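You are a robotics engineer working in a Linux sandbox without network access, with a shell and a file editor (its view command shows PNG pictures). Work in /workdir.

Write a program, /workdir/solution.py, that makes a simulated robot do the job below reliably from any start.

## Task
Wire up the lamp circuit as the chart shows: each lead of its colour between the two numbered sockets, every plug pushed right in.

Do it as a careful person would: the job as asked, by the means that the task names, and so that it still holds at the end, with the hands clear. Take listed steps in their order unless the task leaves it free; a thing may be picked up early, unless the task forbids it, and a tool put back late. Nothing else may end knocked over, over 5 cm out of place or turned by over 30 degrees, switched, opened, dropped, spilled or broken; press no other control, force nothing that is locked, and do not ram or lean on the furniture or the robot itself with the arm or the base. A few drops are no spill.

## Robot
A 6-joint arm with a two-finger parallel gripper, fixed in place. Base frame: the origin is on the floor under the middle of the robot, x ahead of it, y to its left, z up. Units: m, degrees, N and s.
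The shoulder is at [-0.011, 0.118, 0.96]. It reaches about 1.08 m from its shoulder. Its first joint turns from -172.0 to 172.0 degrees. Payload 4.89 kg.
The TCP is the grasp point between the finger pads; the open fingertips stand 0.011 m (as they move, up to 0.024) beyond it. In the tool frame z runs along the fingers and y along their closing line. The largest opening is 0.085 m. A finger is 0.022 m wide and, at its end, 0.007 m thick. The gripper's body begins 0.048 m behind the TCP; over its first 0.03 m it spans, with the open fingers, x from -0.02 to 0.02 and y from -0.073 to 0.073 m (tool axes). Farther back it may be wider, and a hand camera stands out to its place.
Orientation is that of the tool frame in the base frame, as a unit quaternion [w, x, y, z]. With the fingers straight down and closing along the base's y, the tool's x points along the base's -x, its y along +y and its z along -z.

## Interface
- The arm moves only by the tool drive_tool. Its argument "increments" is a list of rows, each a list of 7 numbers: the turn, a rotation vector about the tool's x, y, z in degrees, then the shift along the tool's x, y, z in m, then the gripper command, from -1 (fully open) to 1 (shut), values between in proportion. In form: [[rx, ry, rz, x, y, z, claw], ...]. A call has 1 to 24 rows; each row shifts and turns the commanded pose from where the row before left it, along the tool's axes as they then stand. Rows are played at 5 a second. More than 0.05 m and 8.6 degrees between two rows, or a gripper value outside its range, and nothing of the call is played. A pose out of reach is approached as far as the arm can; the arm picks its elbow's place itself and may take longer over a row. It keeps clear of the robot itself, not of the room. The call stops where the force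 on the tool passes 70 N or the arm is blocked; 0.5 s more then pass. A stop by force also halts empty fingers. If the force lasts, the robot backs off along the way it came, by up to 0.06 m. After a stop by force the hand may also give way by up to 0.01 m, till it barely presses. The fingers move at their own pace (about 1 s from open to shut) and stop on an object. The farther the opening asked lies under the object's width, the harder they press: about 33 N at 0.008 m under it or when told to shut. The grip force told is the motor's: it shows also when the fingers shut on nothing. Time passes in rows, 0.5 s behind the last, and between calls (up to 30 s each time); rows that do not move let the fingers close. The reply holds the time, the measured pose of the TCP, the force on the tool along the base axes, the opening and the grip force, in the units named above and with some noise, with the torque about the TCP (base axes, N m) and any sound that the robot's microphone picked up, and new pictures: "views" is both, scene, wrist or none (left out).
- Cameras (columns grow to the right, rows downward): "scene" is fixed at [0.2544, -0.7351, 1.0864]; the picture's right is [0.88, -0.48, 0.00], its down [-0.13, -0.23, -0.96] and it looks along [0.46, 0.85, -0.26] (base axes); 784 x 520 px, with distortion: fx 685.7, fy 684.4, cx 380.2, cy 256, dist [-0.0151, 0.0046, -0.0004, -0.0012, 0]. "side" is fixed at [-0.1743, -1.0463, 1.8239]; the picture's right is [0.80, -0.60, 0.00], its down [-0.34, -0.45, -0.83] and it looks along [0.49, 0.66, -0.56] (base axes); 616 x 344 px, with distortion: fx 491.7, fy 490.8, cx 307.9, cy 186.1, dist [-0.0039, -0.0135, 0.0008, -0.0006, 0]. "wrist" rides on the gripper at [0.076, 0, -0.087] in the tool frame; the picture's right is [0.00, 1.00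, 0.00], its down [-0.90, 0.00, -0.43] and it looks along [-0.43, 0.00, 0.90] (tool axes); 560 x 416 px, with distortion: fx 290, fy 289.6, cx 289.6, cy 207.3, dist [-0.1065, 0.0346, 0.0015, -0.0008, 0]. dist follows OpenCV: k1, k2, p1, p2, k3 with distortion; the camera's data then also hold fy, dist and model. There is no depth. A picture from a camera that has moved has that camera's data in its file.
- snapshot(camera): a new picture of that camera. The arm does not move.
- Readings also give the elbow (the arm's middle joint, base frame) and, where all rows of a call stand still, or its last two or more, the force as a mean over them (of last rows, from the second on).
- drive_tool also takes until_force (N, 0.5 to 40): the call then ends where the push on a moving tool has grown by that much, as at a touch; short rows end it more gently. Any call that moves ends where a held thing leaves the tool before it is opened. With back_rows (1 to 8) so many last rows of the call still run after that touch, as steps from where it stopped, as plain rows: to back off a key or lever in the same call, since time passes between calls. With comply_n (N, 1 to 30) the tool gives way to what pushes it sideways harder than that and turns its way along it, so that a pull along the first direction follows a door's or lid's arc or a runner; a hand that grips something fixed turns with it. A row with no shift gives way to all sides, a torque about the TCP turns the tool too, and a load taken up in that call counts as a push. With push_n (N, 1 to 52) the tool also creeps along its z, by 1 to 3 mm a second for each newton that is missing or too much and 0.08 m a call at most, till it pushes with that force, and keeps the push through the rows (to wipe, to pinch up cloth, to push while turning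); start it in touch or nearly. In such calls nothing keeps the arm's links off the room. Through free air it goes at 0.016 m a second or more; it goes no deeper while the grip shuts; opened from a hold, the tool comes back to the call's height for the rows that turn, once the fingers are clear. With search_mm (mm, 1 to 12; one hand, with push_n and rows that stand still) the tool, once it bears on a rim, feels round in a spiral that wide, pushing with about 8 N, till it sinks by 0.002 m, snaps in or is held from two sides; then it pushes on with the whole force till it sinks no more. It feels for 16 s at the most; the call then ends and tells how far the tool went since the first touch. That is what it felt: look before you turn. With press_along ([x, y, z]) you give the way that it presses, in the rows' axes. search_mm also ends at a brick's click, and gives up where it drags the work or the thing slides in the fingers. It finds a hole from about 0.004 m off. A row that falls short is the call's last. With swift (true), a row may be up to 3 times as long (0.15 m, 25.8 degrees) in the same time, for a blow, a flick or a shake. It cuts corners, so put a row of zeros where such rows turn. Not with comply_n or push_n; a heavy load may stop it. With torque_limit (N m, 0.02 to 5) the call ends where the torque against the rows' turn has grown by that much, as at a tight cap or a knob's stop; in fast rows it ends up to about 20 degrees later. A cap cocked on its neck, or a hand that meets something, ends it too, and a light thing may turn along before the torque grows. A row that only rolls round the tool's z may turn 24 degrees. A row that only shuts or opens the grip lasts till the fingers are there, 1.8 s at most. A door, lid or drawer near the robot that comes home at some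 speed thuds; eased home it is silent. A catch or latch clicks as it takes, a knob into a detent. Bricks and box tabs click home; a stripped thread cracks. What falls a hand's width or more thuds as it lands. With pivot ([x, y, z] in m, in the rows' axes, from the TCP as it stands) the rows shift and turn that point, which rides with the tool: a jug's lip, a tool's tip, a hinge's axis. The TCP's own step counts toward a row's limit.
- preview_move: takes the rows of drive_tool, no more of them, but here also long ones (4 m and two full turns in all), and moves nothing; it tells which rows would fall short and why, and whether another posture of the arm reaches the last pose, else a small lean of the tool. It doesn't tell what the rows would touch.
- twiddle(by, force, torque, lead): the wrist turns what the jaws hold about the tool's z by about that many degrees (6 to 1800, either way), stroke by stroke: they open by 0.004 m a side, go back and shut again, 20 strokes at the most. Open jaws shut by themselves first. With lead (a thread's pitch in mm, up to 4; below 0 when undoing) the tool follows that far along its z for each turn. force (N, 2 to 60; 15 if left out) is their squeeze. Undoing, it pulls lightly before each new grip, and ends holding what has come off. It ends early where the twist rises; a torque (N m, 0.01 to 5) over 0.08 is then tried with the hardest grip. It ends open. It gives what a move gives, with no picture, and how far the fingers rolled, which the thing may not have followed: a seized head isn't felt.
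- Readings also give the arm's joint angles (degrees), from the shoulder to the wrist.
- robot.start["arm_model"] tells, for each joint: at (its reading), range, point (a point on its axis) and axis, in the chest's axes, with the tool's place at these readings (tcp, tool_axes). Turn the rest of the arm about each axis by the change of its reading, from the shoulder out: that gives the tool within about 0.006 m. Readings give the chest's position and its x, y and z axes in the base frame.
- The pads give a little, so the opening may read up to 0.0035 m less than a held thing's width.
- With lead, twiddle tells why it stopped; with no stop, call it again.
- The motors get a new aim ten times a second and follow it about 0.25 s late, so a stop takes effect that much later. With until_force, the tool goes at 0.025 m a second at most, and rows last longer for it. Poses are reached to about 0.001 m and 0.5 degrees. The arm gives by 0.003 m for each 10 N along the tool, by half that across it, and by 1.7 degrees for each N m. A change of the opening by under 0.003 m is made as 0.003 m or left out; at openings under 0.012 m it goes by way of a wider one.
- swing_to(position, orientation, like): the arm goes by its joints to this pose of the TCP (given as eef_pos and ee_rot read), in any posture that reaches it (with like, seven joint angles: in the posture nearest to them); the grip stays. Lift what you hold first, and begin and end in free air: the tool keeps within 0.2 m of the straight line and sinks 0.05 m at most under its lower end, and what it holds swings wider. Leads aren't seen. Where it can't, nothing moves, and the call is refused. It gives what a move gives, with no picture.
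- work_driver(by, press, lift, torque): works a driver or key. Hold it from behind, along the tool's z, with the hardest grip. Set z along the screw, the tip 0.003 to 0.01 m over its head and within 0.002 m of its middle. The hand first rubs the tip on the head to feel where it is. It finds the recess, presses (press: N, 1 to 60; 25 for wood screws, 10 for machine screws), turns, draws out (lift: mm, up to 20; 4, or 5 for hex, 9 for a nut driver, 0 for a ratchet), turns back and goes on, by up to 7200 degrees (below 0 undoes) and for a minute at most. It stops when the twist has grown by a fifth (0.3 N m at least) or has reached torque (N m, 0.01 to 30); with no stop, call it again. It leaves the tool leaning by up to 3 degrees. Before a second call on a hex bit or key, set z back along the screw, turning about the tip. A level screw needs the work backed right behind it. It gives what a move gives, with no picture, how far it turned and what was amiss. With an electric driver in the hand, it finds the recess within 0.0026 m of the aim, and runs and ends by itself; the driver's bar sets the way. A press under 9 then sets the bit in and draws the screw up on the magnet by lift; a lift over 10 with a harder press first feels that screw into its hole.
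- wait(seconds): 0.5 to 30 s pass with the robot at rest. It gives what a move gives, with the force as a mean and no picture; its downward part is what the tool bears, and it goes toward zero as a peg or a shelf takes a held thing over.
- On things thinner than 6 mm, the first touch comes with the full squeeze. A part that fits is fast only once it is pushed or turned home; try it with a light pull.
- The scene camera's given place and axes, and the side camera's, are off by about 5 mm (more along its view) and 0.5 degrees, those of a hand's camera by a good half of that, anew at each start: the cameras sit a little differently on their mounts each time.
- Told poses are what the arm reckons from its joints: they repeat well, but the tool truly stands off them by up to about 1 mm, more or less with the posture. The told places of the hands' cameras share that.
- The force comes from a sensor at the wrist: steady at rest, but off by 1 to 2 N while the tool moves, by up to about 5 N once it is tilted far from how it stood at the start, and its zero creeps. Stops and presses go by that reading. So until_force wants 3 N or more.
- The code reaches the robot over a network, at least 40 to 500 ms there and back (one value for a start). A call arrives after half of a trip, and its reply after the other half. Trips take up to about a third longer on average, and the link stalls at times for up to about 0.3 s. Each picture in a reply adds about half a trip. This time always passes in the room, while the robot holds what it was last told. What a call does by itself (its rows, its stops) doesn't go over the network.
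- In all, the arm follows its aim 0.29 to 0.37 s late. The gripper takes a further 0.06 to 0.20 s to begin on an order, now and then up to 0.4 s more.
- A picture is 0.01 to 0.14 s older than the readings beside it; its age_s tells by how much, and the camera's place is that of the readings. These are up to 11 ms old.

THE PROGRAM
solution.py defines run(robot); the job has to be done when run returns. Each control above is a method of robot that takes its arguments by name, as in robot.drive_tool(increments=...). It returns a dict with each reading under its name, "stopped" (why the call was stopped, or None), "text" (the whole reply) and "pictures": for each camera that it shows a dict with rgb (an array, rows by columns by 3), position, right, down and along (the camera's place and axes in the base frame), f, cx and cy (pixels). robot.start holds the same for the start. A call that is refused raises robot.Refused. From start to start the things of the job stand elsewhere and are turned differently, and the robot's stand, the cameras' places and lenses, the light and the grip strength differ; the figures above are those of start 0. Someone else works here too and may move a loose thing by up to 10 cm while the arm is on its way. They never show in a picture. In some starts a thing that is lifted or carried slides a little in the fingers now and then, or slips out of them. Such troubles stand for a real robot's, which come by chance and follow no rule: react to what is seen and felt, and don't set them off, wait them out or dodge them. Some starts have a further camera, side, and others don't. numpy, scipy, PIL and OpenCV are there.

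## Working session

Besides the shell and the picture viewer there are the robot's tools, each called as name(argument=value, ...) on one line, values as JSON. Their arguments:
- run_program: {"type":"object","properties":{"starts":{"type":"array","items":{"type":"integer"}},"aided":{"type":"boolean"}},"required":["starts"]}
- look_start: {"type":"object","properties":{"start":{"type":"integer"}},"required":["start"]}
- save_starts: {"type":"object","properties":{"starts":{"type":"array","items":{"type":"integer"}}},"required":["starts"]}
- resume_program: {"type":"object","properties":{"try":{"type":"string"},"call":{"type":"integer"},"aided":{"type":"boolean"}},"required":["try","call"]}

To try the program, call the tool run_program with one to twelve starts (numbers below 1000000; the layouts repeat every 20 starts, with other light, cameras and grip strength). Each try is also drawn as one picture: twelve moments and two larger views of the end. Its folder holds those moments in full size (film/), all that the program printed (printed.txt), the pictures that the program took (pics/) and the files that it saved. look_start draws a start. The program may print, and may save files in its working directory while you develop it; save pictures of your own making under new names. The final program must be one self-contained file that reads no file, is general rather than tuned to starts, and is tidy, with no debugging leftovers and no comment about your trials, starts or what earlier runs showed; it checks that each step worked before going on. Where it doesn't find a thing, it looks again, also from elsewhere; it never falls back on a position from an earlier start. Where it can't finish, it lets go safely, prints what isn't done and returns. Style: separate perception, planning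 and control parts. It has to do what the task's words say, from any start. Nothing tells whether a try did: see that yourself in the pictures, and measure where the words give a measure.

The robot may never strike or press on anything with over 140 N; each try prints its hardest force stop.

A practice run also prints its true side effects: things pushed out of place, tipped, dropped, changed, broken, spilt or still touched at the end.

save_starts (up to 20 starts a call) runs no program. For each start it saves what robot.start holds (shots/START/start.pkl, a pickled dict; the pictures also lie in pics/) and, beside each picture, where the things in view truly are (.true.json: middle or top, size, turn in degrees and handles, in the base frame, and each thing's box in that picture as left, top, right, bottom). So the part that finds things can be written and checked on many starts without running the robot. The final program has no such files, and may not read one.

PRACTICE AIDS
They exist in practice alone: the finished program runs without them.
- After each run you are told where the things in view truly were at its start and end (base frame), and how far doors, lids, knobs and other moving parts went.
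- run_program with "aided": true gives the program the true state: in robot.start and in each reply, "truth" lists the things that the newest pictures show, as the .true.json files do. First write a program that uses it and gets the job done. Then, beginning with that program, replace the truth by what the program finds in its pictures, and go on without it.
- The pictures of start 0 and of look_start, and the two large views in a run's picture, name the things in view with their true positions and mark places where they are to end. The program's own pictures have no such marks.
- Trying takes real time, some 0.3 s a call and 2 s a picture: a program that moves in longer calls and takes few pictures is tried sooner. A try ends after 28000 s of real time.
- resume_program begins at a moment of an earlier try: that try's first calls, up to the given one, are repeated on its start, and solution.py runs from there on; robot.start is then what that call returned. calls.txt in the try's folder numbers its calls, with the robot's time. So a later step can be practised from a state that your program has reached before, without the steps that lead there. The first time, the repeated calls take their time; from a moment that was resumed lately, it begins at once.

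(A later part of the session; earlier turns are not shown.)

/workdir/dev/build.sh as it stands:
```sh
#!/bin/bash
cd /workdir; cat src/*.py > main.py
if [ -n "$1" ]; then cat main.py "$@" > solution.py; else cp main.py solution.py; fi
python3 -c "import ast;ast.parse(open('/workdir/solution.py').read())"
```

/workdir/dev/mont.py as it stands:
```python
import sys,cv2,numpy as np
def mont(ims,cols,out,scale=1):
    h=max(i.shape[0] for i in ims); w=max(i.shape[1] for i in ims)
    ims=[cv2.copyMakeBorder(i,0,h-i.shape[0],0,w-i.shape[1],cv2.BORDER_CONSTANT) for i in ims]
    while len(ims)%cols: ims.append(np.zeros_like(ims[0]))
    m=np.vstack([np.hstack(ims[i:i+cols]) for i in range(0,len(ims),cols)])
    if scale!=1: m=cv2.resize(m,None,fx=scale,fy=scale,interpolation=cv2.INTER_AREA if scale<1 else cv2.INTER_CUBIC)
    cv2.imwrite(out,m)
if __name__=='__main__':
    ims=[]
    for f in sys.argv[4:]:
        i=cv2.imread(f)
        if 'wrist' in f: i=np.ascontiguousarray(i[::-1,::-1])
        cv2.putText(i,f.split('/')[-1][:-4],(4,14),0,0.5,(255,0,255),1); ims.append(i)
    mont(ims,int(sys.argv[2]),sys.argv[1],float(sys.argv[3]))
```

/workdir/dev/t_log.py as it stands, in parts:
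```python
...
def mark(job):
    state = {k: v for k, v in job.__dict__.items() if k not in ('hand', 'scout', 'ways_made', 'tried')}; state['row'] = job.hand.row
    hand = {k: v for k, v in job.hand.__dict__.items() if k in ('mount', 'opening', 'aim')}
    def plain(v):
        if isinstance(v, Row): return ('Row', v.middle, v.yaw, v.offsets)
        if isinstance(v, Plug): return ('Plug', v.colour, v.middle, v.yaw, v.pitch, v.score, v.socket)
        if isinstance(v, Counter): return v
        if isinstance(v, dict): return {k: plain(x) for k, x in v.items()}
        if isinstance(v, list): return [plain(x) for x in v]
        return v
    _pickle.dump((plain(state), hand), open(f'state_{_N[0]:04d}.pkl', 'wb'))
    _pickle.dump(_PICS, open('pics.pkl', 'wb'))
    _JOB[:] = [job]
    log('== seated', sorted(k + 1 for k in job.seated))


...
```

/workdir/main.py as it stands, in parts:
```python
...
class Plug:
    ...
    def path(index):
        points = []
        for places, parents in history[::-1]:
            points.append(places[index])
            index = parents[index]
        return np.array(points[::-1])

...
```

run_program(starts=[95,97,96,84,99,92,82,85])

```text
start 95: the program ran to its end; ended at 147 s after 51 calls; force stops 0; side effects: none; picture: runs/018_start95/film.png
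truly, at the start (base frame, m): red lead middle [0.669, 0.183, 0.742]; red plug middle [0.799, 0.186, 0.746], turned -98.0 degrees; red plug middle [0.793, 0.143, 0.746], turned -98.0 degrees; red lead middle [0.632, 0.382, 0.742]; red plug middle [0.762, 0.375, 0.746], turned -103.0 degrees; red plug middle [0.753, 0.332, 0.746], turned -103.0 degrees; yellow lead middle [0.71, -0.154, 0.742]; yellow plug middle [0.84, -0.18, 0.746], turned -117.0 degrees; yellow plug middle [0.82, -0.219, 0.746], turned -117.0 degrees; yellow lead middle [0.664, 0.008, 0.742]; yellow plug middle [0.784, 0.058, 0.746], turned -76.0 degrees; yellow plug middle [0.794, 0.016, 0.746], turned -82.0 degrees; black lead middle [0.616, -0.052, 0.743]; black plug middle [0.736, -0.083, 0.746], turned -113.0 degrees; black plug middle [0.733, -0.116, 0.746], turned -112.0 degrees; green lead middle [0.666, 0.298, 0.742]
truly, at the end (base frame, m): red lead middle [0.669, 0.183, 0.742]; red plug middle [0.799, 0.186, 0.746], turned -98.0 degrees; red plug middle [0.793, 0.143, 0.746], turned -98.0 degrees; red lead middle [0.632, 0.382, 0.742]; red plug middle [0.762, 0.375, 0.746], turned -103.0 degrees; red plug middle [0.753, 0.332, 0.746], turned -103.0 degrees; yellow lead middle [0.71, -0.154, 0.742]; yellow plug middle [0.84, -0.18, 0.746], turned -117.0 degrees; yellow plug middle [0.82, -0.219, 0.746], turned -117.0 degrees; yellow lead middle [0.664, 0.008, 0.742]; yellow plug middle [0.784, 0.058, 0.746], turned -76.0 degrees; yellow plug middle [0.794, 0.016, 0.746], turned -82.0 degrees; black lead middle [0.616, -0.052, 0.743]; black plug middle [0.736, -0.083, 0.746], turned -113.0 degrees; black plug middle [0.733, -0.116, 0.746], turned -112.0 degrees; green lead middle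 [0.721, -0.237, 0.749]
Stopped early: PicklingError("Can't pickle <class '<run_path>.Wire'>: import of module '<run_path>' failed")
Not done: the red lead from 3 to 2.
Not done: the red lead from 1 to 5.
Not done: the yellow lead from 6 to 9.
Not done: the yellow lead from 11 to 8.
Not done: the black lead from 7 to 4.
Not done: the green lead from 10 to 13.
Not done: the blue lead from 12 to 14.
home 0 setbacks 0

start 97: the program ran to its end; ended at 690 s after 279 calls; force stops 0; side effects: none; picture: runs/018_start97/film.png
truly, at the start (base frame, m): red lead middle [0.609, 0.272, 0.742]; red plug middle [0.732, 0.237, 0.746], turned -109.0 degrees; red plug middle [0.715, 0.196, 0.746], turned -115.0 degrees; red lead middle [0.642, 0.4, 0.743]; red plug middle [0.751, 0.472, 0.746], turned -66.0 degrees; red plug middle [0.767, 0.43, 0.746], turned -66.0 degrees; yellow lead middle [0.577, -0.149, 0.743]; yellow plug middle [0.671, -0.059, 0.746], turned -56.0 degrees; yellow plug middle [0.696, -0.095, 0.746], turned -56.0 degrees; yellow lead middle [0.642, 0.148, 0.742]; yellow plug middle [0.771, 0.136, 0.746], turned -105.0 degrees; yellow plug middle [0.76, 0.093, 0.746], turned -105.0 degrees; black lead middle [0.635, 0.045, 0.742]; black plug middle [0.765, 0.054, 0.746], turned -96.0 degrees; black plug middle [0.76, 0.01, 0.746], turned -96.0 degrees; green lead middle [0.625, 0.332, 0.744]
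truly, at the end (base frame, m): red lead middle [0.609, 0.272, 0.742]; red plug middle [0.732, 0.237, 0.746], turned -109.0 degrees; red plug middle [0.715, 0.196, 0.746], turned -115.0 degrees; red lead middle [0.662, 0.373, 0.742]; red plug middle [0.751, 0.473, 0.746], turned -59.0 degrees; red plug middle [0.781, 0.422, 0.746], turned -50.0 degrees; yellow lead middle [0.708, -0.019, 0.751]; yellow plug middle [0.831, 0.059, 0.766], turned -90.0 degrees; yellow plug middle [0.831, -0.07, 0.766], turned -90.0 degrees; yellow lead middle [0.609, 0.157, 0.742]; yellow plug middle [0.733, 0.154, 0.746], turned -105.0 degrees; yellow plug middle [0.731, 0.089, 0.746], turned -109.0 degrees; black lead middle [0.711, 0.208, 0.753]; black plug middle [0.832, 0.297, 0.766], turned -90.0 degrees; black plug middle [0.831, 0.111, 0.766], turned -90.0 degrees; green lead middle [0.66, -0.133, 0.747]
Stopped early: PicklingError("Can't pickle <class '<run_path>.Wire'>: import of module '<run_path>' failed")
Not done: the red lead from 3 to 2.
Not done: the red lead from 1 to 5.
Not done: the yellow lead from 6 to 9.
Not done: the yellow lead from 11 to 8.
Not done: the black lead from 7 to 4.
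Not done: the green lead from 10 to 13.
Not done: the blue lead from 12 to 14.
home 0 setbacks 0

start 96: the program ran to its end; ended at 339 s after 130 calls; force stops 0; side effects: none; picture: runs/018_start96/film.png
truly, at the start (base frame, m): red lead middle [0.467, -0.001, 0.742]; red plug middle [0.594, 0.027, 0.746], turned -87.0 degrees; red plug middle [0.596, -0.017, 0.746], turned -87.0 degrees; red lead middle [0.449, 0.206, 0.742]; red plug middle [0.571, 0.256, 0.746], turned -75.0 degrees; red plug middle [0.577, 0.213, 0.746], turned -81.0 degrees; yellow lead middle [0.363, -0.294, 0.741]; yellow plug middle [0.491, -0.247, 0.746], turned -72.0 degrees; yellow plug middle [0.432, -0.211, 0.747], turned -26.0 degrees; yellow lead middle [0.512, -0.099, 0.742]; yellow plug middle [0.636, -0.06, 0.746], turned -82.0 degrees; yellow plug middle [0.642, -0.104, 0.746], turned -82.0 degrees; black lead middle [0.512, -0.183, 0.742]; black plug middle [0.642, -0.181, 0.746], turned -98.0 degrees; black plug middle [0.636, -0.225, 0.746], turned -98.0 degrees; green lead middle [0.503, 0.121, 0.742]
truly, at the end (base frame, m): red lead middle [0.467, -0.001, 0.742]; red plug middle [0.594, 0.027, 0.746], turned -87.0 degrees; red plug middle [0.596, -0.017, 0.746], turned -87.0 degrees; red lead middle [0.449, 0.206, 0.742]; red plug middle [0.571, 0.256, 0.746], turned -75.0 degrees; red plug middle [0.577, 0.213, 0.746], turned -81.0 degrees; yellow lead middle [0.363, -0.294, 0.741]; yellow plug middle [0.491, -0.248, 0.746], turned -72.0 degrees; yellow plug middle [0.433, -0.211, 0.747], turned -26.0 degrees; yellow lead middle [0.512, -0.095, 0.742]; yellow plug middle [0.636, -0.06, 0.746], turned -82.0 degrees; yellow plug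 middle [0.642, -0.104, 0.746], turned -82.0 degrees; black lead middle [0.471, -0.163, 0.742]; black plug middle [0.613, -0.18, 0.746], turned -100.0 degrees; black plug middle [0.576, -0.199, 0.746], turned -91.0 degrees; green lead middle [0.506, -0.328, 0.748]
Stopped early: PicklingError("Can't pickle <class '<run_path>.Wire'>: import of module '<run_path>' failed")
Not done: the red lead from 3 to 2.
Not done: the red lead from 1 to 5.
Not done: the yellow lead from 6 to 9.
Not done: the yellow lead from 11 to 8.
Not done: the black lead from 7 to 4.
Not done: the green lead from 10 to 13.
Not done: the blue lead from 12 to 14.
home 0 setbacks 0

start 84: the program ran to its end; ended at 215 s after 71 calls; force stops 0; side effects: none; picture: runs/018_start84/film.png
truly, at the start (base frame, m): red lead middle [0.587, -0.012, 0.742]; red plug middle [0.707, 0.038, 0.746], turned -77.0 degrees; red plug middle [0.717, -0.004, 0.746], turned -77.0 degrees; red lead middle [0.528, 0.194, 0.742]; red plug middle [0.649, 0.244, 0.746], turned -77.0 degrees; red plug middle [0.658, 0.201, 0.746], turned -77.0 degrees; yellow lead middle [0.593, -0.33, 0.743]; yellow plug middle [0.706, -0.273, 0.746], turned -77.0 degrees; yellow plug middle [0.725, -0.316, 0.746], turned -77.0 degrees; yellow lead middle [0.616, -0.087, 0.742]; yellow plug middle [0.745, -0.075, 0.746], turned -94.0 degrees; yellow plug middle [0.742, -0.119, 0.746], turned -94.0 degrees; black lead middle [0.584, -0.154, 0.742]; black plug middle [0.713, -0.172, 0.746], turned -108.0 degrees; black plug middle [0.7, -0.214, 0.746], turned -108.0 degrees; green lead middle [0.615, 0.179, 0.744]
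truly, at the end (base frame, m): red lead middle [0.587, -0.012, 0.742]; red plug middle [0.707, 0.038, 0.746], turned -77.0 degrees; red plug middle [0.717, -0.004, 0.746], turned -77.0 degrees; red lead middle [0.528, 0.194, 0.742]; red plug middle [0.649, 0.244, 0.746], turned -77.0 degrees; red plug middle [0.658, 0.201, 0.746], turned -77.0 degrees; yellow lead middle [0.593, -0.33, 0.743]; yellow plug middle [0.706, -0.273, 0.746], turned -77.0 degrees; yellow plug middle [0.725, -0.316, 0.746], turned -77.0 degrees; yellow lead middle [0.595, -0.077, 0.743]; yellow plug middle [0.699, -0.041, 0.747], turned -101.0 degrees; yellow plug middle [0.741, -0.119, 0.746], turned -98.0 degrees; black lead middle [0.612, 0.058, 0.747]; black plug middle [0.781, 0.097, 0.766], turned -90.0 degrees; black plug middle [0.655, -0.077, 0.746], turned -120.0 degrees; green lead middle [0.615, 0.179, 0.744]
Stopped early: PicklingError("Can't pickle <class '<run_path>.Wire'>: import of module '<run_path>' failed")
Not done: the red lead from 3 to 2.
Not done: the red lead from 1 to 5.
Not done: the yellow lead from 6 to 9.
Not done: the yellow lead from 11 to 8.
Not done: the black lead from 7 to 4.
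Not done: the green lead from 10 to 13.
Not done: the blue lead from 12 to 14.
home 0 setbacks 0

start 99: the program ran to its end; ended at 866 s after 335 calls; force stops 0; side effects: none; picture: runs/018_start99/film.png
truly, at the start (base frame, m): red lead middle [0.466, 0.218, 0.743]; red plug middle [0.595, 0.225, 0.746], turned -95.0 degrees; red plug middle [0.592, 0.191, 0.746], turned -93.0 degrees; red lead middle [0.548, 0.405, 0.742]; red plug middle [0.677, 0.416, 0.746], turned -95.0 degrees; red plug middle [0.673, 0.372, 0.746], turned -95.0 degrees; yellow lead middle [0.476, -0.078, 0.742]; yellow plug middle [0.603, -0.103, 0.746], turned -111.0 degrees; yellow plug middle [0.587, -0.145, 0.746], turned -111.0 degrees; yellow lead middle [0.516, 0.151, 0.743]; yellow plug middle [0.643, 0.132, 0.746], turned -109.0 degrees; yellow plug middle [0.632, 0.09, 0.746], turned -111.0 degrees; black lead middle [0.56, 0.009, 0.742]; black plug middle [0.688, 0.03, 0.746], turned -90.0 degrees; black plug middle [0.688, -0.014, 0.746], turned -90.0 degrees; green lead middle [0.544, 0.277, 0.743]
truly, at the end (base frame, m): red lead middle [0.553, 0.193, 0.751]; red plug middle [0.652, 0.182, 0.747], turned 92.0 degrees; red plug middle [0.674, 0.149, 0.748], turned -87.0 degrees; red lead middle [0.548, 0.405, 0.742]; red plug middle [0.677, 0.416, 0.746], turned -95.0 degrees; red plug middle [0.673, 0.372, 0.746], turned -95.0 degrees; yellow lead middle [0.606, -0.052, 0.751]; yellow plug middle [0.731, 0.009, 0.766], turned -90.0 degrees; yellow plug middle [0.731, -0.12, 0.766], turned -90.0 degrees; yellow lead middle [0.618, 0.062, 0.75]; yellow plug middle [0.731, 0.129, 0.766], turned -90.0 degrees; yellow plug middle [0.731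, -0.054, 0.766], turned -90.0 degrees; black lead middle [0.624, 0.121, 0.752]; black plug middle [0.731, 0.247, 0.766], turned -90.0 degrees; black plug middle [0.731, 0.062, 0.766], turned -90.0 degrees; green lead middle [0.561, -0.176, 0.748]
Stopped early: PicklingError("Can't pickle <class '<run_path>.Wire'>: import of module '<run_path>' failed")
Not done: the red lead from 3 to 2.
Not done: the red lead from 1 to 5.
Not done: the yellow lead from 6 to 9.
Not done: the yellow lead from 11 to 8.
Not done: the black lead from 7 to 4.
Not done: the green lead from 10 to 13.
Not done: the blue lead from 12 to 14.
home 0 setbacks 1

start 92: the program ran to its end; ended at 250 s after 88 calls; force stops 0; side effects: none; picture: runs/018_start92/film.png
truly, at the start (base frame, m): red lead middle [0.461, 0.208, 0.743]; red plug middle [0.588, 0.238, 0.746], turned -86.0 degrees; red plug middle [0.589, 0.194, 0.746], turned -88.0 degrees; red lead middle [0.49, 0.353, 0.743]; red plug middle [0.6, 0.422, 0.746], turned -67.0 degrees; red plug middle [0.616, 0.382, 0.746], turned -69.0 degrees; yellow lead middle [0.486, -0.126, 0.742]; yellow plug middle [0.615, -0.116, 0.746], turned -95.0 degrees; yellow plug middle [0.611, -0.16, 0.746], turned -95.0 degrees; yellow lead middle [0.441, 0.152, 0.743]; yellow plug middle [0.566, 0.132, 0.746], turned -105.0 degrees; yellow plug middle [0.557, 0.088, 0.746], turned -112.0 degrees; black lead middle [0.471, -0.053, 0.742]; black plug middle [0.595, -0.015, 0.746], turned -82.0 degrees; black plug middle [0.601, -0.059, 0.746], turned -82.0 degrees; green lead middle [0.478, 0.292, 0.743]
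truly, at the end (base frame, m): red lead middle [0.461, 0.208, 0.743]; red plug middle [0.588, 0.238, 0.746], turned -86.0 degrees; red plug middle [0.589, 0.194, 0.746], turned -88.0 degrees; red lead middle [0.508, 0.321, 0.742]; red plug middle [0.6, 0.423, 0.746], turned -59.0 degrees; red plug middle [0.628, 0.362, 0.746], turned -51.0 degrees; yellow lead middle [0.456, -0.095, 0.743]; yellow plug middle [0.533, 0.021, 0.746], turned -69.0 degrees; yellow plug middle [0.611, -0.159, 0.746], turned -99.0 degrees; yellow lead middle [0.441, 0.152, 0.743]; yellow plug middle [0.566, 0.132, 0.746], turned -105.0 degrees; yellow plug middle [0.557, 0.088, 0.746], turned -112.0 degrees; black lead middle [0.471, -0.053, 0.742]; black plug middle [0.595, -0.015, 0.746], turned -82.0 degrees; black plug middle [0.601, -0.059, 0.746], turned -82.0 degrees; green lead middle [0.512, -0.2, 0.747]
Stopped early: PicklingError("Can't pickle <class '<run_path>.Wire'>: import of module '<run_path>' failed")
Not done: the red lead from 3 to 2.
Not done: the red lead from 1 to 5.
Not done: the yellow lead from 6 to 9.
Not done: the yellow lead from 11 to 8.
Not done: the black lead from 7 to 4.
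Not done: the green lead from 10 to 13.
Not done: the blue lead from 12 to 14.
home 0 setbacks 0

start 82: the program ran to its end; ended at 538 s after 193 calls; force stops 0; side effects: none; picture: runs/018_start82/film.png
truly, at the start (base frame, m): red lead middle [0.602, 0.24, 0.744]; red plug middle [0.722, 0.194, 0.746], turned -120.0 degrees; red plug middle [0.71, 0.17, 0.746], turned -112.0 degrees; red lead middle [0.563, 0.463, 0.742]; red plug middle [0.681, 0.408, 0.746], turned -124.0 degrees; red plug middle [0.656, 0.372, 0.746], turned -124.0 degrees; yellow lead middle [0.524, -0.153, 0.742]; yellow plug middle [0.637, -0.089, 0.746], turned -70.0 degrees; yellow plug middle [0.652, -0.13, 0.746], turned -70.0 degrees; yellow lead middle [0.5, 0.14, 0.742]; yellow plug middle [0.624, 0.176, 0.746], turned -84.0 degrees; yellow plug middle [0.629, 0.132, 0.746], turned -84.0 degrees; black lead middle [0.618, -0.042, 0.742]; black plug middle [0.73, 0.022, 0.746], turned -70.0 degrees; black plug middle [0.745, -0.019, 0.746], turned -70.0 degrees; green lead middle [0.614, 0.264, 0.743]
truly, at the end (base frame, m): red lead middle [0.701, 0.306, 0.757]; red plug middle [0.738, 0.188, 0.746], turned -178.0 degrees; red plug middle [0.724, 0.178, 0.746], turned 179.0 degrees; red lead middle [0.563, 0.463, 0.742]; red plug middle [0.681, 0.408, 0.746], turned -124.0 degrees; red plug middle [0.656, 0.372, 0.746], turned -124.0 degrees; yellow lead middle [0.51, -0.141, 0.743]; yellow plug middle [0.598, -0.046, 0.747], turned -69.0 degrees; yellow plug middle [0.652, -0.13, 0.746], turned -70.0 degrees; yellow lead middle [0.661, 0.035, 0.751]; yellow plug middle [0.781, 0.128, 0.766], turned -91.0 degrees; yellow plug middle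 [0.781, -0.054, 0.766], turned -90.0 degrees; black lead middle [0.618, -0.042, 0.742]; black plug middle [0.73, 0.022, 0.746], turned -70.0 degrees; black plug middle [0.745, -0.019, 0.746], turned -70.0 degrees; green lead middle [0.614, -0.196, 0.747]
Stopped early: PicklingError("Can't pickle <class '<run_path>.Wire'>: import of module '<run_path>' failed")
Not done: the red lead from 3 to 2.
Not done: the red lead from 1 to 5.
Not done: the yellow lead from 6 to 9.
Not done: the yellow lead from 11 to 8.
Not done: the black lead from 7 to 4.
Not done: the green lead from 10 to 13.
Not done: the blue lead from 12 to 14.
home 0 setbacks 0

start 85: the program ran to its end; ended at 718 s after 284 calls; force stops 0; side effects: none; picture: runs/018_start85/film.png
truly, at the start (base frame, m): red lead middle [0.551, 0.106, 0.742]; red plug middle [0.681, 0.094, 0.746], turned -105.0 degrees; red plug middle [0.669, 0.051, 0.746], turned -105.0 degrees; red lead middle [0.546, 0.227, 0.743]; red plug middle [0.641, 0.311, 0.746], turned -65.0 degrees; red plug middle [0.668, 0.276, 0.746], turned -58.0 degrees; yellow lead middle [0.515, -0.194, 0.743]; yellow plug middle [0.644, -0.202, 0.746], turned -101.0 degrees; yellow plug middle [0.635, -0.246, 0.746], turned -102.0 degrees; yellow lead middle [0.546, -0.053, 0.742]; yellow plug middle [0.666, -0.003, 0.746], turned -77.0 degrees; yellow plug middle [0.676, -0.046, 0.746], turned -77.0 degrees; black lead middle [0.515, -0.134, 0.742]; black plug middle [0.64, -0.101, 0.746], turned -85.0 degrees; black plug middle [0.644, -0.145, 0.746], turned -90.0 degrees; green lead middle [0.515, 0.201, 0.745]
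truly, at the end (base frame, m): red lead middle [0.551, 0.106, 0.742]; red plug middle [0.681, 0.094, 0.746], turned -105.0 degrees; red plug middle [0.669, 0.051, 0.746], turned -105.0 degrees; red lead middle [0.53, 0.227, 0.744]; red plug middle [0.623, 0.314, 0.746], turned 136.0 degrees; red plug middle [0.652, 0.236, 0.746], turned 89.0 degrees; yellow lead middle [0.606, -0.153, 0.75]; yellow plug middle [0.731, -0.091, 0.766], turned -90.0 degrees; yellow plug middle [0.731, -0.22, 0.766], turned -90.0 degrees; yellow lead middle [0.508, -0.04, 0.742]; yellow plug middle [0.633, 0.011, 0.746], turned -77.0 degrees; yellow plug middle [0.638, -0.06, 0.746], turned -84.0 degrees; black lead middle [0.611, 0.057, 0.752]; black plug middle [0.731, 0.147, 0.766], turned -90.0 degrees; black plug middle [0.731, -0.039, 0.766], turned -90.0 degrees; green lead middle [0.561, -0.276, 0.747]
Stopped early: PicklingError("Can't pickle <class '<run_path>.Wire'>: import of module '<run_path>' failed")
Not done: the red lead from 3 to 2.
Not done: the red lead from 1 to 5.
Not done: the yellow lead from 6 to 9.
Not done: the yellow lead from 11 to 8.
Not done: the black lead from 7 to 4.
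Not done: the green lead from 10 to 13.
Not done: the blue lead from 12 to 14.
home 0 setbacks 0
```

```bash
cd /workdir; sed -i "s/not in ('hand', 'scout', 'ways_made', 'tried')/not in ('hand', 'scout', 'ways_made', 'tried', 'on_top')/" dev/t_log.py; dev/build.sh dev/t_log.py; python3 dev/brief.py -b 018_start{95,97,96,84,99,92,82,85} | cut -c1-150; python3 - <<'E'
import sys,glob,cv2
sys.path.insert(0,'dev')
from mont import mont
ims=[]
for r in ('018_start82','018_start85','018_start99','017_start79','017_start70','017_start74'):
    fs=sorted(glob.glob(f'runs/{r}/ov_*.jpg'))
    i=cv2.imread(fs[0])[:400,:560].copy(); cv2.putText(i,r,(4,392),0,0.8,(255,255,255),2); ims.append(i)
mont(ims,3,'v/a.png',0.9)
E
```

```text
## 018_start95
18 gre(-119,206,-22)>13 r0.0 HAUL [-115. -150.] in17/28N
## 018_start97
18 bla(-81,-71,-6)>4 ASIDE yellow [-84. -32.] CLEAR s0 r0.0 b0 to(-115,-35)
38 bla(-81,-71,-6)>4 ASIDE yellow [-73. 11.] CLEAR s0 r0.0 b0 to(-115,30)
120 yel(-175,-186,34)>8 r0.0 FRONT[1.0, 0.0] in18/20N
247 gre(-88,214,10)>13 r0.0 HAUL [-130. -155.] in18/17N
## 018_start96
78 gre(-61,178,-6)>13 ASIDE black [ -61. -150.] CLEAR s-8 r0.0 b0 to(-125,-125)
98 gre(-61,178,-6)>13 z8p0 r0.0 HAUL [-130. -165.] in17/19N
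## 018_start84
18 bla(-83,-96,-17)>4 ASIDE yellow [-49. 0.] CLEAR s0 r0.0 b0 to(-115,30)
38 bla(-84,-96,-17)>4 r0.0 HAUL [-130. -5.] SIGHT[0.4, 0.7, 2.4, 0.3, 4.5, 1.0] in18/22N
## 018_start99
78 bla(-58,-46,0)>4 ASIDE red [-148. 152.] CLEAR s0 r0.0 b0 to(-120,110)
128 bla(-25,-113,-38)>7 rNone CLEAR s-31 r0.0 b-50 w7.7 to(-115,-5)
182 yel(-144,-178,-18)>8 r0.0 SIGHT[-0.9, -1.0, 2.0, -0.2, 1.1, 1.0] in17/13N
303 gre(-68,216,30)>13 r0.0 HAUL [-130. -135.] in18/14N
## 018_start92
18 gre(-90,199,0)>13 ASIDE yellow [ -80. -191.] CLEAR s0 r0.0 b0 to(-115,-195)
38 gre(-89,199,0)>13 ASIDE yellow [-111. -193.] CLEAR s0 r0.0 b0 to(-170,-60)
58 gre(-90,199,0)>13 r0.0 HAUL [-130. -180.] in18/22N
## 018_start82
140 gre(-53,183,0)>13 ASIDE yellow [-158. -163.] CLEAR s0 r0.0 b0 to(-200,-125)
160 gre(-54,184,2)>13 r0.0 HAUL [-130. -160.] in18/24N
## 018_start85
18 bla(-106,-76,6)>4 ASIDE yellow [-70. -22.] CLEAR s0 r0.0 b0 to(-115,-35)
38 bla(-106,-77,4)>4 ASIDE yellow [-79. 21.] CLEAR s0 r0.0 b0 to(-115,35)
58 bla(-106,-76,6)>4 r0.0 b-22 FRONT[0.1, 1.0] in18/15N
253 gre(-105,207,4)>13 r0.0 HAUL [-125. -140.] in18/13N
```

View /workdir/v/a.png

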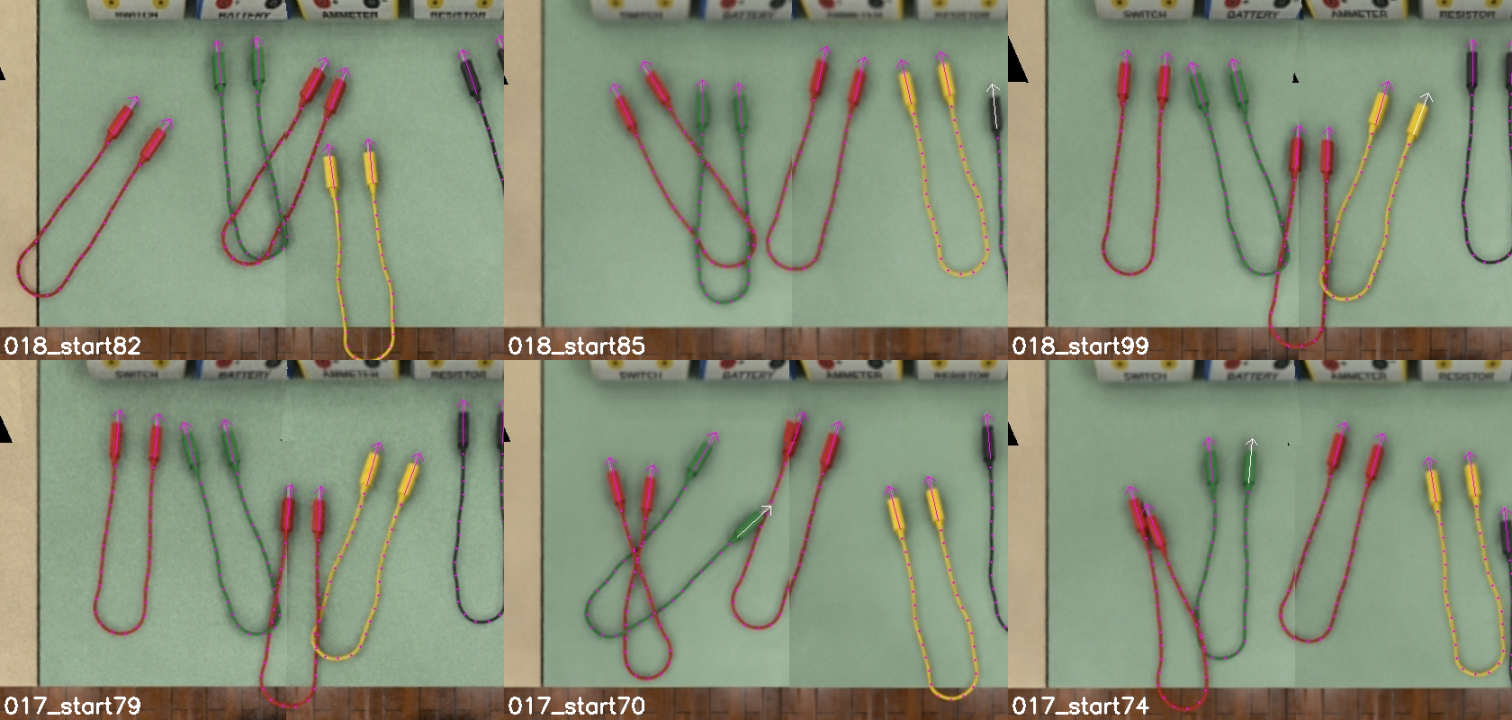

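run_program(starts=[115,117,116,104,119,112,102,105])

```text
start 115: the program ran to its end; ended at 1387 s after 563 calls; force stops 0; side effects: none; picture: runs/019_start115/film.png
truly, at the start (base frame, m): red lead middle [0.669, 0.183, 0.742]; red plug middle [0.799, 0.186, 0.746], turned -98.0 degrees; red plug middle [0.793, 0.142, 0.746], turned -98.0 degrees; red lead middle [0.633, 0.381, 0.742]; red plug middle [0.762, 0.375, 0.746], turned -103.0 degrees; red plug middle [0.753, 0.332, 0.746], turned -103.0 degrees; yellow lead middle [0.71, -0.154, 0.742]; yellow plug middle [0.84, -0.18, 0.746], turned -117.0 degrees; yellow plug middle [0.82, -0.219, 0.746], turned -117.0 degrees; yellow lead middle [0.664, 0.008, 0.742]; yellow plug middle [0.784, 0.058, 0.746], turned -76.0 degrees; yellow plug middle [0.794, 0.015, 0.746], turned -82.0 degrees; black lead middle [0.616, -0.052, 0.743]; black plug middle [0.736, -0.083, 0.746], turned -113.0 degrees; black plug middle [0.733, -0.117, 0.746], turned -112.0 degrees; green lead middle [0.666, 0.298, 0.742]
truly, at the end (base frame, m): red lead middle [0.768, 0.25, 0.752]; red plug middle [0.882, 0.368, 0.766], turned -90.0 degrees; red plug middle [0.881, 0.13, 0.766], turned -90.0 degrees; red lead middle [0.755, 0.271, 0.75]; red plug middle [0.882, 0.316, 0.766], turned -90.0 degrees; red plug middle [0.882, 0.249, 0.766], turned -90.0 degrees; yellow lead middle [0.763, -0.104, 0.766]; yellow plug middle [0.881, -0.041, 0.766], turned 90.0 degrees; yellow plug middle [0.881, -0.17, 0.766], turned -89.0 degrees; yellow lead middle [0.76, -0.011, 0.751]; yellow plug middle [0.881, 0.078, 0.766], turned -90.0 degrees; yellow plug middle [0.881, -0.104, 0.766], turned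 -90.0 degrees; black lead middle [0.761, 0.105, 0.752]; black plug middle [0.882, 0.197, 0.766], turned -90.0 degrees; black plug middle [0.881, 0.011, 0.766], turned -90.0 degrees; green lead middle [0.757, -0.202, 0.75]
home 14 setbacks 1

start 117: the program ran to its end; ended at 1760 s after 622 calls; force stops 0; side effects: none; picture: runs/019_start117/film.png
truly, at the start (base frame, m): red lead middle [0.608, 0.273, 0.742]; red plug middle [0.732, 0.237, 0.746], turned -109.0 degrees; red plug middle [0.715, 0.197, 0.746], turned -115.0 degrees; red lead middle [0.642, 0.401, 0.743]; red plug middle [0.751, 0.472, 0.746], turned -66.0 degrees; red plug middle [0.767, 0.43, 0.746], turned -66.0 degrees; yellow lead middle [0.577, -0.149, 0.743]; yellow plug middle [0.671, -0.059, 0.746], turned -56.0 degrees; yellow plug middle [0.696, -0.095, 0.746], turned -56.0 degrees; yellow lead middle [0.642, 0.148, 0.742]; yellow plug middle [0.771, 0.136, 0.746], turned -105.0 degrees; yellow plug middle [0.76, 0.094, 0.746], turned -105.0 degrees; black lead middle [0.635, 0.046, 0.742]; black plug middle [0.765, 0.055, 0.746], turned -96.0 degrees; black plug middle [0.76, 0.011, 0.746], turned -96.0 degrees; green lead middle [0.625, 0.333, 0.744]
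truly, at the end (base frame, m): red lead middle [0.719, 0.346, 0.755]; red plug middle [0.831, 0.468, 0.766], turned 90.0 degrees; red plug middle [0.831, 0.23, 0.766], turned -90.0 degrees; red lead middle [0.704, 0.383, 0.751]; red plug middle [0.831, 0.417, 0.766], turned -90.0 degrees; red plug middle [0.831, 0.35, 0.766], turned -90.0 degrees; yellow lead middle [0.709, -0.022, 0.749]; yellow plug middle [0.831, 0.059, 0.766], turned -90.0 degrees; yellow plug middle [0.831, -0.07, 0.766], turned -90.0 degrees; yellow lead middle [0.714, 0.085, 0.763]; yellow plug middle [0.831, 0.178, 0.766], turned 90.0 degrees; yellow plug middle [0.831, -0.004, 0.766], turned -90.0 degrees; black lead middle [0.712, 0.207, 0.749]; black plug middle [0.831, 0.297, 0.766], turned -90.0 degrees; black plug middle [0.831, 0.112, 0.766], turned -90.0 degrees; green lead middle [0.706, -0.105, 0.753]
home 14 setbacks 3

start 116: the program ran to its end; ended at 1467 s after 606 calls; force stops 0; side effects: none; picture: runs/019_start116/film.png
truly, at the start (base frame, m): red lead middle [0.467, -0.001, 0.742]; red plug middle [0.594, 0.027, 0.746], turned -87.0 degrees; red plug middle [0.596, -0.017, 0.746], turned -87.0 degrees; red lead middle [0.449, 0.206, 0.742]; red plug middle [0.571, 0.256, 0.746], turned -75.0 degrees; red plug middle [0.577, 0.213, 0.746], turned -81.0 degrees; yellow lead middle [0.363, -0.294, 0.741]; yellow plug middle [0.491, -0.247, 0.746], turned -72.0 degrees; yellow plug middle [0.432, -0.211, 0.747], turned -26.0 degrees; yellow lead middle [0.512, -0.099, 0.742]; yellow plug middle [0.636, -0.06, 0.746], turned -82.0 degrees; yellow plug middle [0.642, -0.104, 0.746], turned -82.0 degrees; black lead middle [0.512, -0.183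, 0.742]; black plug middle [0.642, -0.181, 0.746], turned -98.0 degrees; black plug middle [0.636, -0.224, 0.746], turned -98.0 degrees; green lead middle [0.503, 0.122, 0.742]
truly, at the end (base frame, m): red lead middle [0.568, 0.15, 0.752]; red plug middle [0.681, 0.268, 0.766], turned -90.0 degrees; red plug middle [0.681, 0.031, 0.766], turned -90.0 degrees; red lead middle [0.554, 0.178, 0.75]; red plug middle [0.681, 0.217, 0.766], turned -90.0 degrees; red plug middle [0.681, 0.15, 0.766], turned -90.0 degrees; yellow lead middle [0.558, -0.199, 0.75]; yellow plug middle [0.681, -0.141, 0.766], turned -90.0 degrees; yellow plug middle [0.681, -0.27, 0.766], turned -90.0 degrees; yellow lead middle [0.561, -0.107, 0.751]; yellow plug middle [0.681, -0.022, 0.766], turned -90.0 degrees; yellow plug middle [0.681, -0.204, 0.766], turned -91.0 degrees; black lead middle [0.561, 0.002, 0.751]; black plug middle [0.681, 0.097, 0.766], turned -90.0 degrees; black plug middle [0.681, -0.088, 0.766], turned -90.0 degrees; green lead middle [0.557, -0.298, 0.75]
home 14 setbacks 3

start 104: the program ran to its end; ended at 1407 s after 582 calls; force stops 0; side effects: none; picture: runs/019_start104/film.png
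truly, at the start (base frame, m): red lead middle [0.587, -0.012, 0.742]; red plug middle [0.707, 0.038, 0.746], turned -77.0 degrees; red plug middle [0.717, -0.004, 0.746], turned -77.0 degrees; red lead middle [0.528, 0.194, 0.742]; red plug middle [0.649, 0.244, 0.746], turned -77.0 degrees; red plug middle [0.658, 0.201, 0.746], turned -77.0 degrees; yellow lead middle [0.593, -0.33, 0.743]; yellow plug middle [0.706, -0.273, 0.746], turned -77.0 degrees; yellow plug middle [0.725, -0.316, 0.746], turned -77.0 degrees; yellow lead middle [0.616, -0.087, 0.742]; yellow plug middle [0.745, -0.075, 0.746], turned -94.0 degrees; yellow plug middle [0.742, -0.119, 0.746], turned -94.0 degrees; black lead middle [0.584, -0.154, 0.742]; black plug middle [0.713, -0.172, 0.746], turned -108.0 degrees; black plug middle [0.7, -0.214, 0.746], turned -108.0 degrees; green lead middle [0.615, 0.179, 0.744]
truly, at the end (base frame, m): red lead middle [0.672, 0.151, 0.76]; red plug middle [0.782, 0.268, 0.766], turned 90.0 degrees; red plug middle [0.781, 0.03, 0.766], turned -90.0 degrees; red lead middle [0.654, 0.188, 0.75]; red plug middle [0.781, 0.216, 0.766], turned -90.0 degrees; red plug middle [0.781, 0.149, 0.766], turned -90.0 degrees; yellow lead middle [0.656, -0.204, 0.749]; yellow plug middle [0.781, -0.141, 0.766], turned -90.0 degrees; yellow plug middle [0.781, -0.27, 0.766], turned -90.0 degrees; yellow lead middle [0.661, -0.11, 0.751]; yellow plug middle [0.781, -0.022, 0.766], turned -90.0 degrees; yellow plug middle [0.781, -0.204, 0.766], turned -90.0 degrees; black lead middle [0.661, 0.003, 0.75]; black plug middle [0.781, 0.097, 0.766], turned -90.0 degrees; black plug middle [0.781, -0.089, 0.766], turned -90.0 degrees; green lead middle [0.665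, -0.334, 0.752]
home 14 setbacks 0

start 119: the program ran to its end; ended at 1533 s after 585 calls; force stops 0; side effects: none; picture: runs/019_start119/film.png
truly, at the start (base frame, m): red lead middle [0.466, 0.218, 0.743]; red plug middle [0.595, 0.225, 0.746], turned -95.0 degrees; red plug middle [0.592, 0.191, 0.746], turned -93.0 degrees; red lead middle [0.548, 0.405, 0.742]; red plug middle [0.677, 0.416, 0.746], turned -95.0 degrees; red plug middle [0.673, 0.372, 0.746], turned -95.0 degrees; yellow lead middle [0.476, -0.078, 0.742]; yellow plug middle [0.603, -0.103, 0.746], turned -111.0 degrees; yellow plug middle [0.587, -0.145, 0.746], turned -111.0 degrees; yellow lead middle [0.516, 0.151, 0.743]; yellow plug middle [0.643, 0.132, 0.746], turned -109.0 degrees; yellow plug middle [0.632, 0.09, 0.746], turned -111.0 degrees; black lead middle [0.56, 0.009, 0.742]; black plug middle [0.688, 0.03, 0.746], turned -90.0 degrees; black plug middle [0.688, -0.014, 0.746], turned -90.0 degrees; green lead middle [0.544, 0.277, 0.743]
truly, at the end (base frame, m): red lead middle [0.618, 0.295, 0.754]; red plug middle [0.731, 0.418, 0.766], turned -90.0 degrees; red plug middle [0.731, 0.181, 0.766], turned -90.0 degrees; red lead middle [0.604, 0.334, 0.75]; red plug middle [0.731, 0.367, 0.766], turned -90.0 degrees; red plug middle [0.731, 0.3, 0.766], turned -90.0 degrees; yellow lead middle [0.606, -0.053, 0.751]; yellow plug middle [0.731, 0.009, 0.766], turned -90.0 degrees; yellow plug middle [0.731, -0.12, 0.766], turned -90.0 degrees; yellow lead middle [0.612, 0.038, 0.751]; yellow plug middle [0.731, 0.129, 0.766], turned -90.0 degrees; yellow plug middle [0.731, -0.054, 0.766], turned -90.0 degrees; black lead middle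 [0.612, 0.15, 0.75]; black plug middle [0.731, 0.247, 0.766], turned -90.0 degrees; black plug middle [0.731, 0.062, 0.766], turned -90.0 degrees; green lead middle [0.606, -0.155, 0.752]
home 14 setbacks 6

start 112: the program ran to its end; ended at 1448 s after 617 calls; force stops 0; side effects: none; picture: runs/019_start112/film.png
truly, at the start (base frame, m): red lead middle [0.461, 0.208, 0.743]; red plug middle [0.588, 0.238, 0.746], turned -86.0 degrees; red plug middle [0.589, 0.194, 0.746], turned -88.0 degrees; red lead middle [0.49, 0.353, 0.743]; red plug middle [0.6, 0.422, 0.746], turned -67.0 degrees; red plug middle [0.616, 0.382, 0.746], turned -69.0 degrees; yellow lead middle [0.486, -0.126, 0.742]; yellow plug middle [0.615, -0.116, 0.746], turned -95.0 degrees; yellow plug middle [0.611, -0.16, 0.746], turned -95.0 degrees; yellow lead middle [0.441, 0.152, 0.743]; yellow plug middle [0.566, 0.132, 0.746], turned -105.0 degrees; yellow plug middle [0.557, 0.088, 0.746], turned -112.0 degrees; black lead middle [0.471, -0.053, 0.742]; black plug middle [0.595, -0.015, 0.746], turned -82.0 degrees; black plug middle [0.601, -0.059, 0.746], turned -82.0 degrees; green lead middle [0.478, 0.292, 0.743]
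truly, at the end (base frame, m): red lead middle [0.569, 0.296, 0.752]; red plug middle [0.681, 0.418, 0.766], turned -90.0 degrees; red plug middle [0.681, 0.181, 0.766], turned -90.0 degrees; red lead middle [0.554, 0.332, 0.75]; red plug middle [0.681, 0.367, 0.766], turned -90.0 degrees; red plug middle [0.681, 0.3, 0.766], turned -90.0 degrees; yellow lead middle [0.557, -0.06, 0.749]; yellow plug middle [0.681, 0.01, 0.766], turned -90.0 degrees; yellow plug middle [0.681, -0.12, 0.766], turned -90.0 degrees; yellow lead middle [0.583, 0.032, 0.763]; yellow plug middle [0.681, 0.128, 0.766], turned 90.0 degrees; yellow plug middle [0.681, -0.054, 0.766], turned 90.0 degrees; black lead middle [0.561, 0.154, 0.751]; black plug middle [0.681, 0.247, 0.766], turned -90.0 degrees; black plug middle [0.681, 0.062, 0.766], turned -90.0 degrees; green lead middle [0.557, -0.148, 0.75]
home 14 setbacks 3

start 102: the program ran to its end; ended at 1464 s after 626 calls; force stops 0; side effects: none; picture: runs/019_start102/film.png
truly, at the start (base frame, m): red lead middle [0.602, 0.24, 0.744]; red plug middle [0.722, 0.194, 0.746], turned -120.0 degrees; red plug middle [0.71, 0.17, 0.746], turned -112.0 degrees; red lead middle [0.563, 0.463, 0.742]; red plug middle [0.681, 0.408, 0.746], turned -124.0 degrees; red plug middle [0.656, 0.372, 0.746], turned -124.0 degrees; yellow lead middle [0.524, -0.153, 0.742]; yellow plug middle [0.637, -0.089, 0.746], turned -70.0 degrees; yellow plug middle [0.652, -0.13, 0.746], turned -70.0 degrees; yellow lead middle [0.5, 0.14, 0.742]; yellow plug middle [0.624, 0.176, 0.746], turned -84.0 degrees; yellow plug middle [0.629, 0.132, 0.746], turned -84.0 degrees; black lead middle [0.618, -0.042, 0.742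]; black plug middle [0.73, 0.022, 0.746], turned -70.0 degrees; black plug middle [0.745, -0.019, 0.746], turned -70.0 degrees; green lead middle [0.614, 0.264, 0.743]
truly, at the end (base frame, m): red lead middle [0.68, 0.319, 0.76]; red plug middle [0.781, 0.418, 0.766], turned 132.0 degrees; red plug middle [0.782, 0.18, 0.766], turned 93.0 degrees; red lead middle [0.676, 0.365, 0.761]; red plug middle [0.782, 0.366, 0.766], turned -90.0 degrees; red plug middle [0.782, 0.299, 0.766], turned -90.0 degrees; yellow lead middle [0.657, -0.066, 0.751]; yellow plug middle [0.781, 0.009, 0.766], turned -90.0 degrees; yellow plug middle [0.781, -0.12, 0.766], turned -90.0 degrees; yellow lead middle [0.661, 0.037, 0.749]; yellow plug middle [0.781, 0.128, 0.766], turned -90.0 degrees; yellow plug middle [0.781, -0.054, 0.766], turned -90.0 degrees; black lead middle [0.667, 0.153, 0.766]; black plug middle [0.781, 0.247, 0.766], turned 90.0 degrees; black plug middle [0.781, 0.061, 0.766], turned -90.0 degrees; green lead middle [0.656, -0.147, 0.752]
home 14 setbacks 10

start 105: the program ran to its end; ended at 1503 s after 587 calls; force stops 0; side effects: none; picture: runs/019_start105/film.png
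truly, at the start (base frame, m): red lead middle [0.551, 0.106, 0.742]; red plug middle [0.681, 0.094, 0.746], turned -105.0 degrees; red plug middle [0.669, 0.051, 0.746], turned -105.0 degrees; red lead middle [0.546, 0.227, 0.743]; red plug middle [0.641, 0.311, 0.746], turned -65.0 degrees; red plug middle [0.669, 0.275, 0.746], turned -58.0 degrees; yellow lead middle [0.515, -0.195, 0.743]; yellow plug middle [0.644, -0.202, 0.746], turned -101.0 degrees; yellow plug middle [0.634, -0.246, 0.746], turned -102.0 degrees; yellow lead middle [0.546, -0.053, 0.742]; yellow plug middle [0.666, -0.004, 0.746], turned -77.0 degrees; yellow plug middle [0.676, -0.047, 0.746], turned -77.0 degrees; black lead middle [0.515, -0.134, 0.742]; black plug middle [0.64, -0.101, 0.746], turned -85.0 degrees; black plug middle [0.644, -0.145, 0.746], turned -90.0 degrees; green lead middle [0.515, 0.201, 0.745]
truly, at the end (base frame, m): red lead middle [0.627, 0.18, 0.764]; red plug middle [0.731, 0.318, 0.766], turned 90.0 degrees; red plug middle [0.731, 0.08, 0.766], turned -90.0 degrees; red lead middle [0.606, 0.227, 0.755]; red plug middle [0.732, 0.199, 0.766], turned 90.0 degrees; red plug middle [0.732, 0.266, 0.766], turned 89.0 degrees; yellow lead middle [0.606, -0.153, 0.75]; yellow plug middle [0.731, -0.091, 0.766], turned -90.0 degrees; yellow plug middle [0.731, -0.22, 0.766], turned -90.0 degrees; yellow lead middle [0.611, -0.06, 0.751]; yellow plug middle [0.731, 0.028, 0.766], turned -90.0 degrees; yellow plug middle [0.731, -0.154, 0.766], turned -90.0 degrees; black lead middle [0.611, 0.056, 0.75]; black plug middle [0.732, 0.147, 0.766], turned -90.0 degrees; black plug middle [0.731, -0.039, 0.766], turned -90.0 degrees; green lead middle [0.606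, -0.257, 0.751]
home 14 setbacks 1
```

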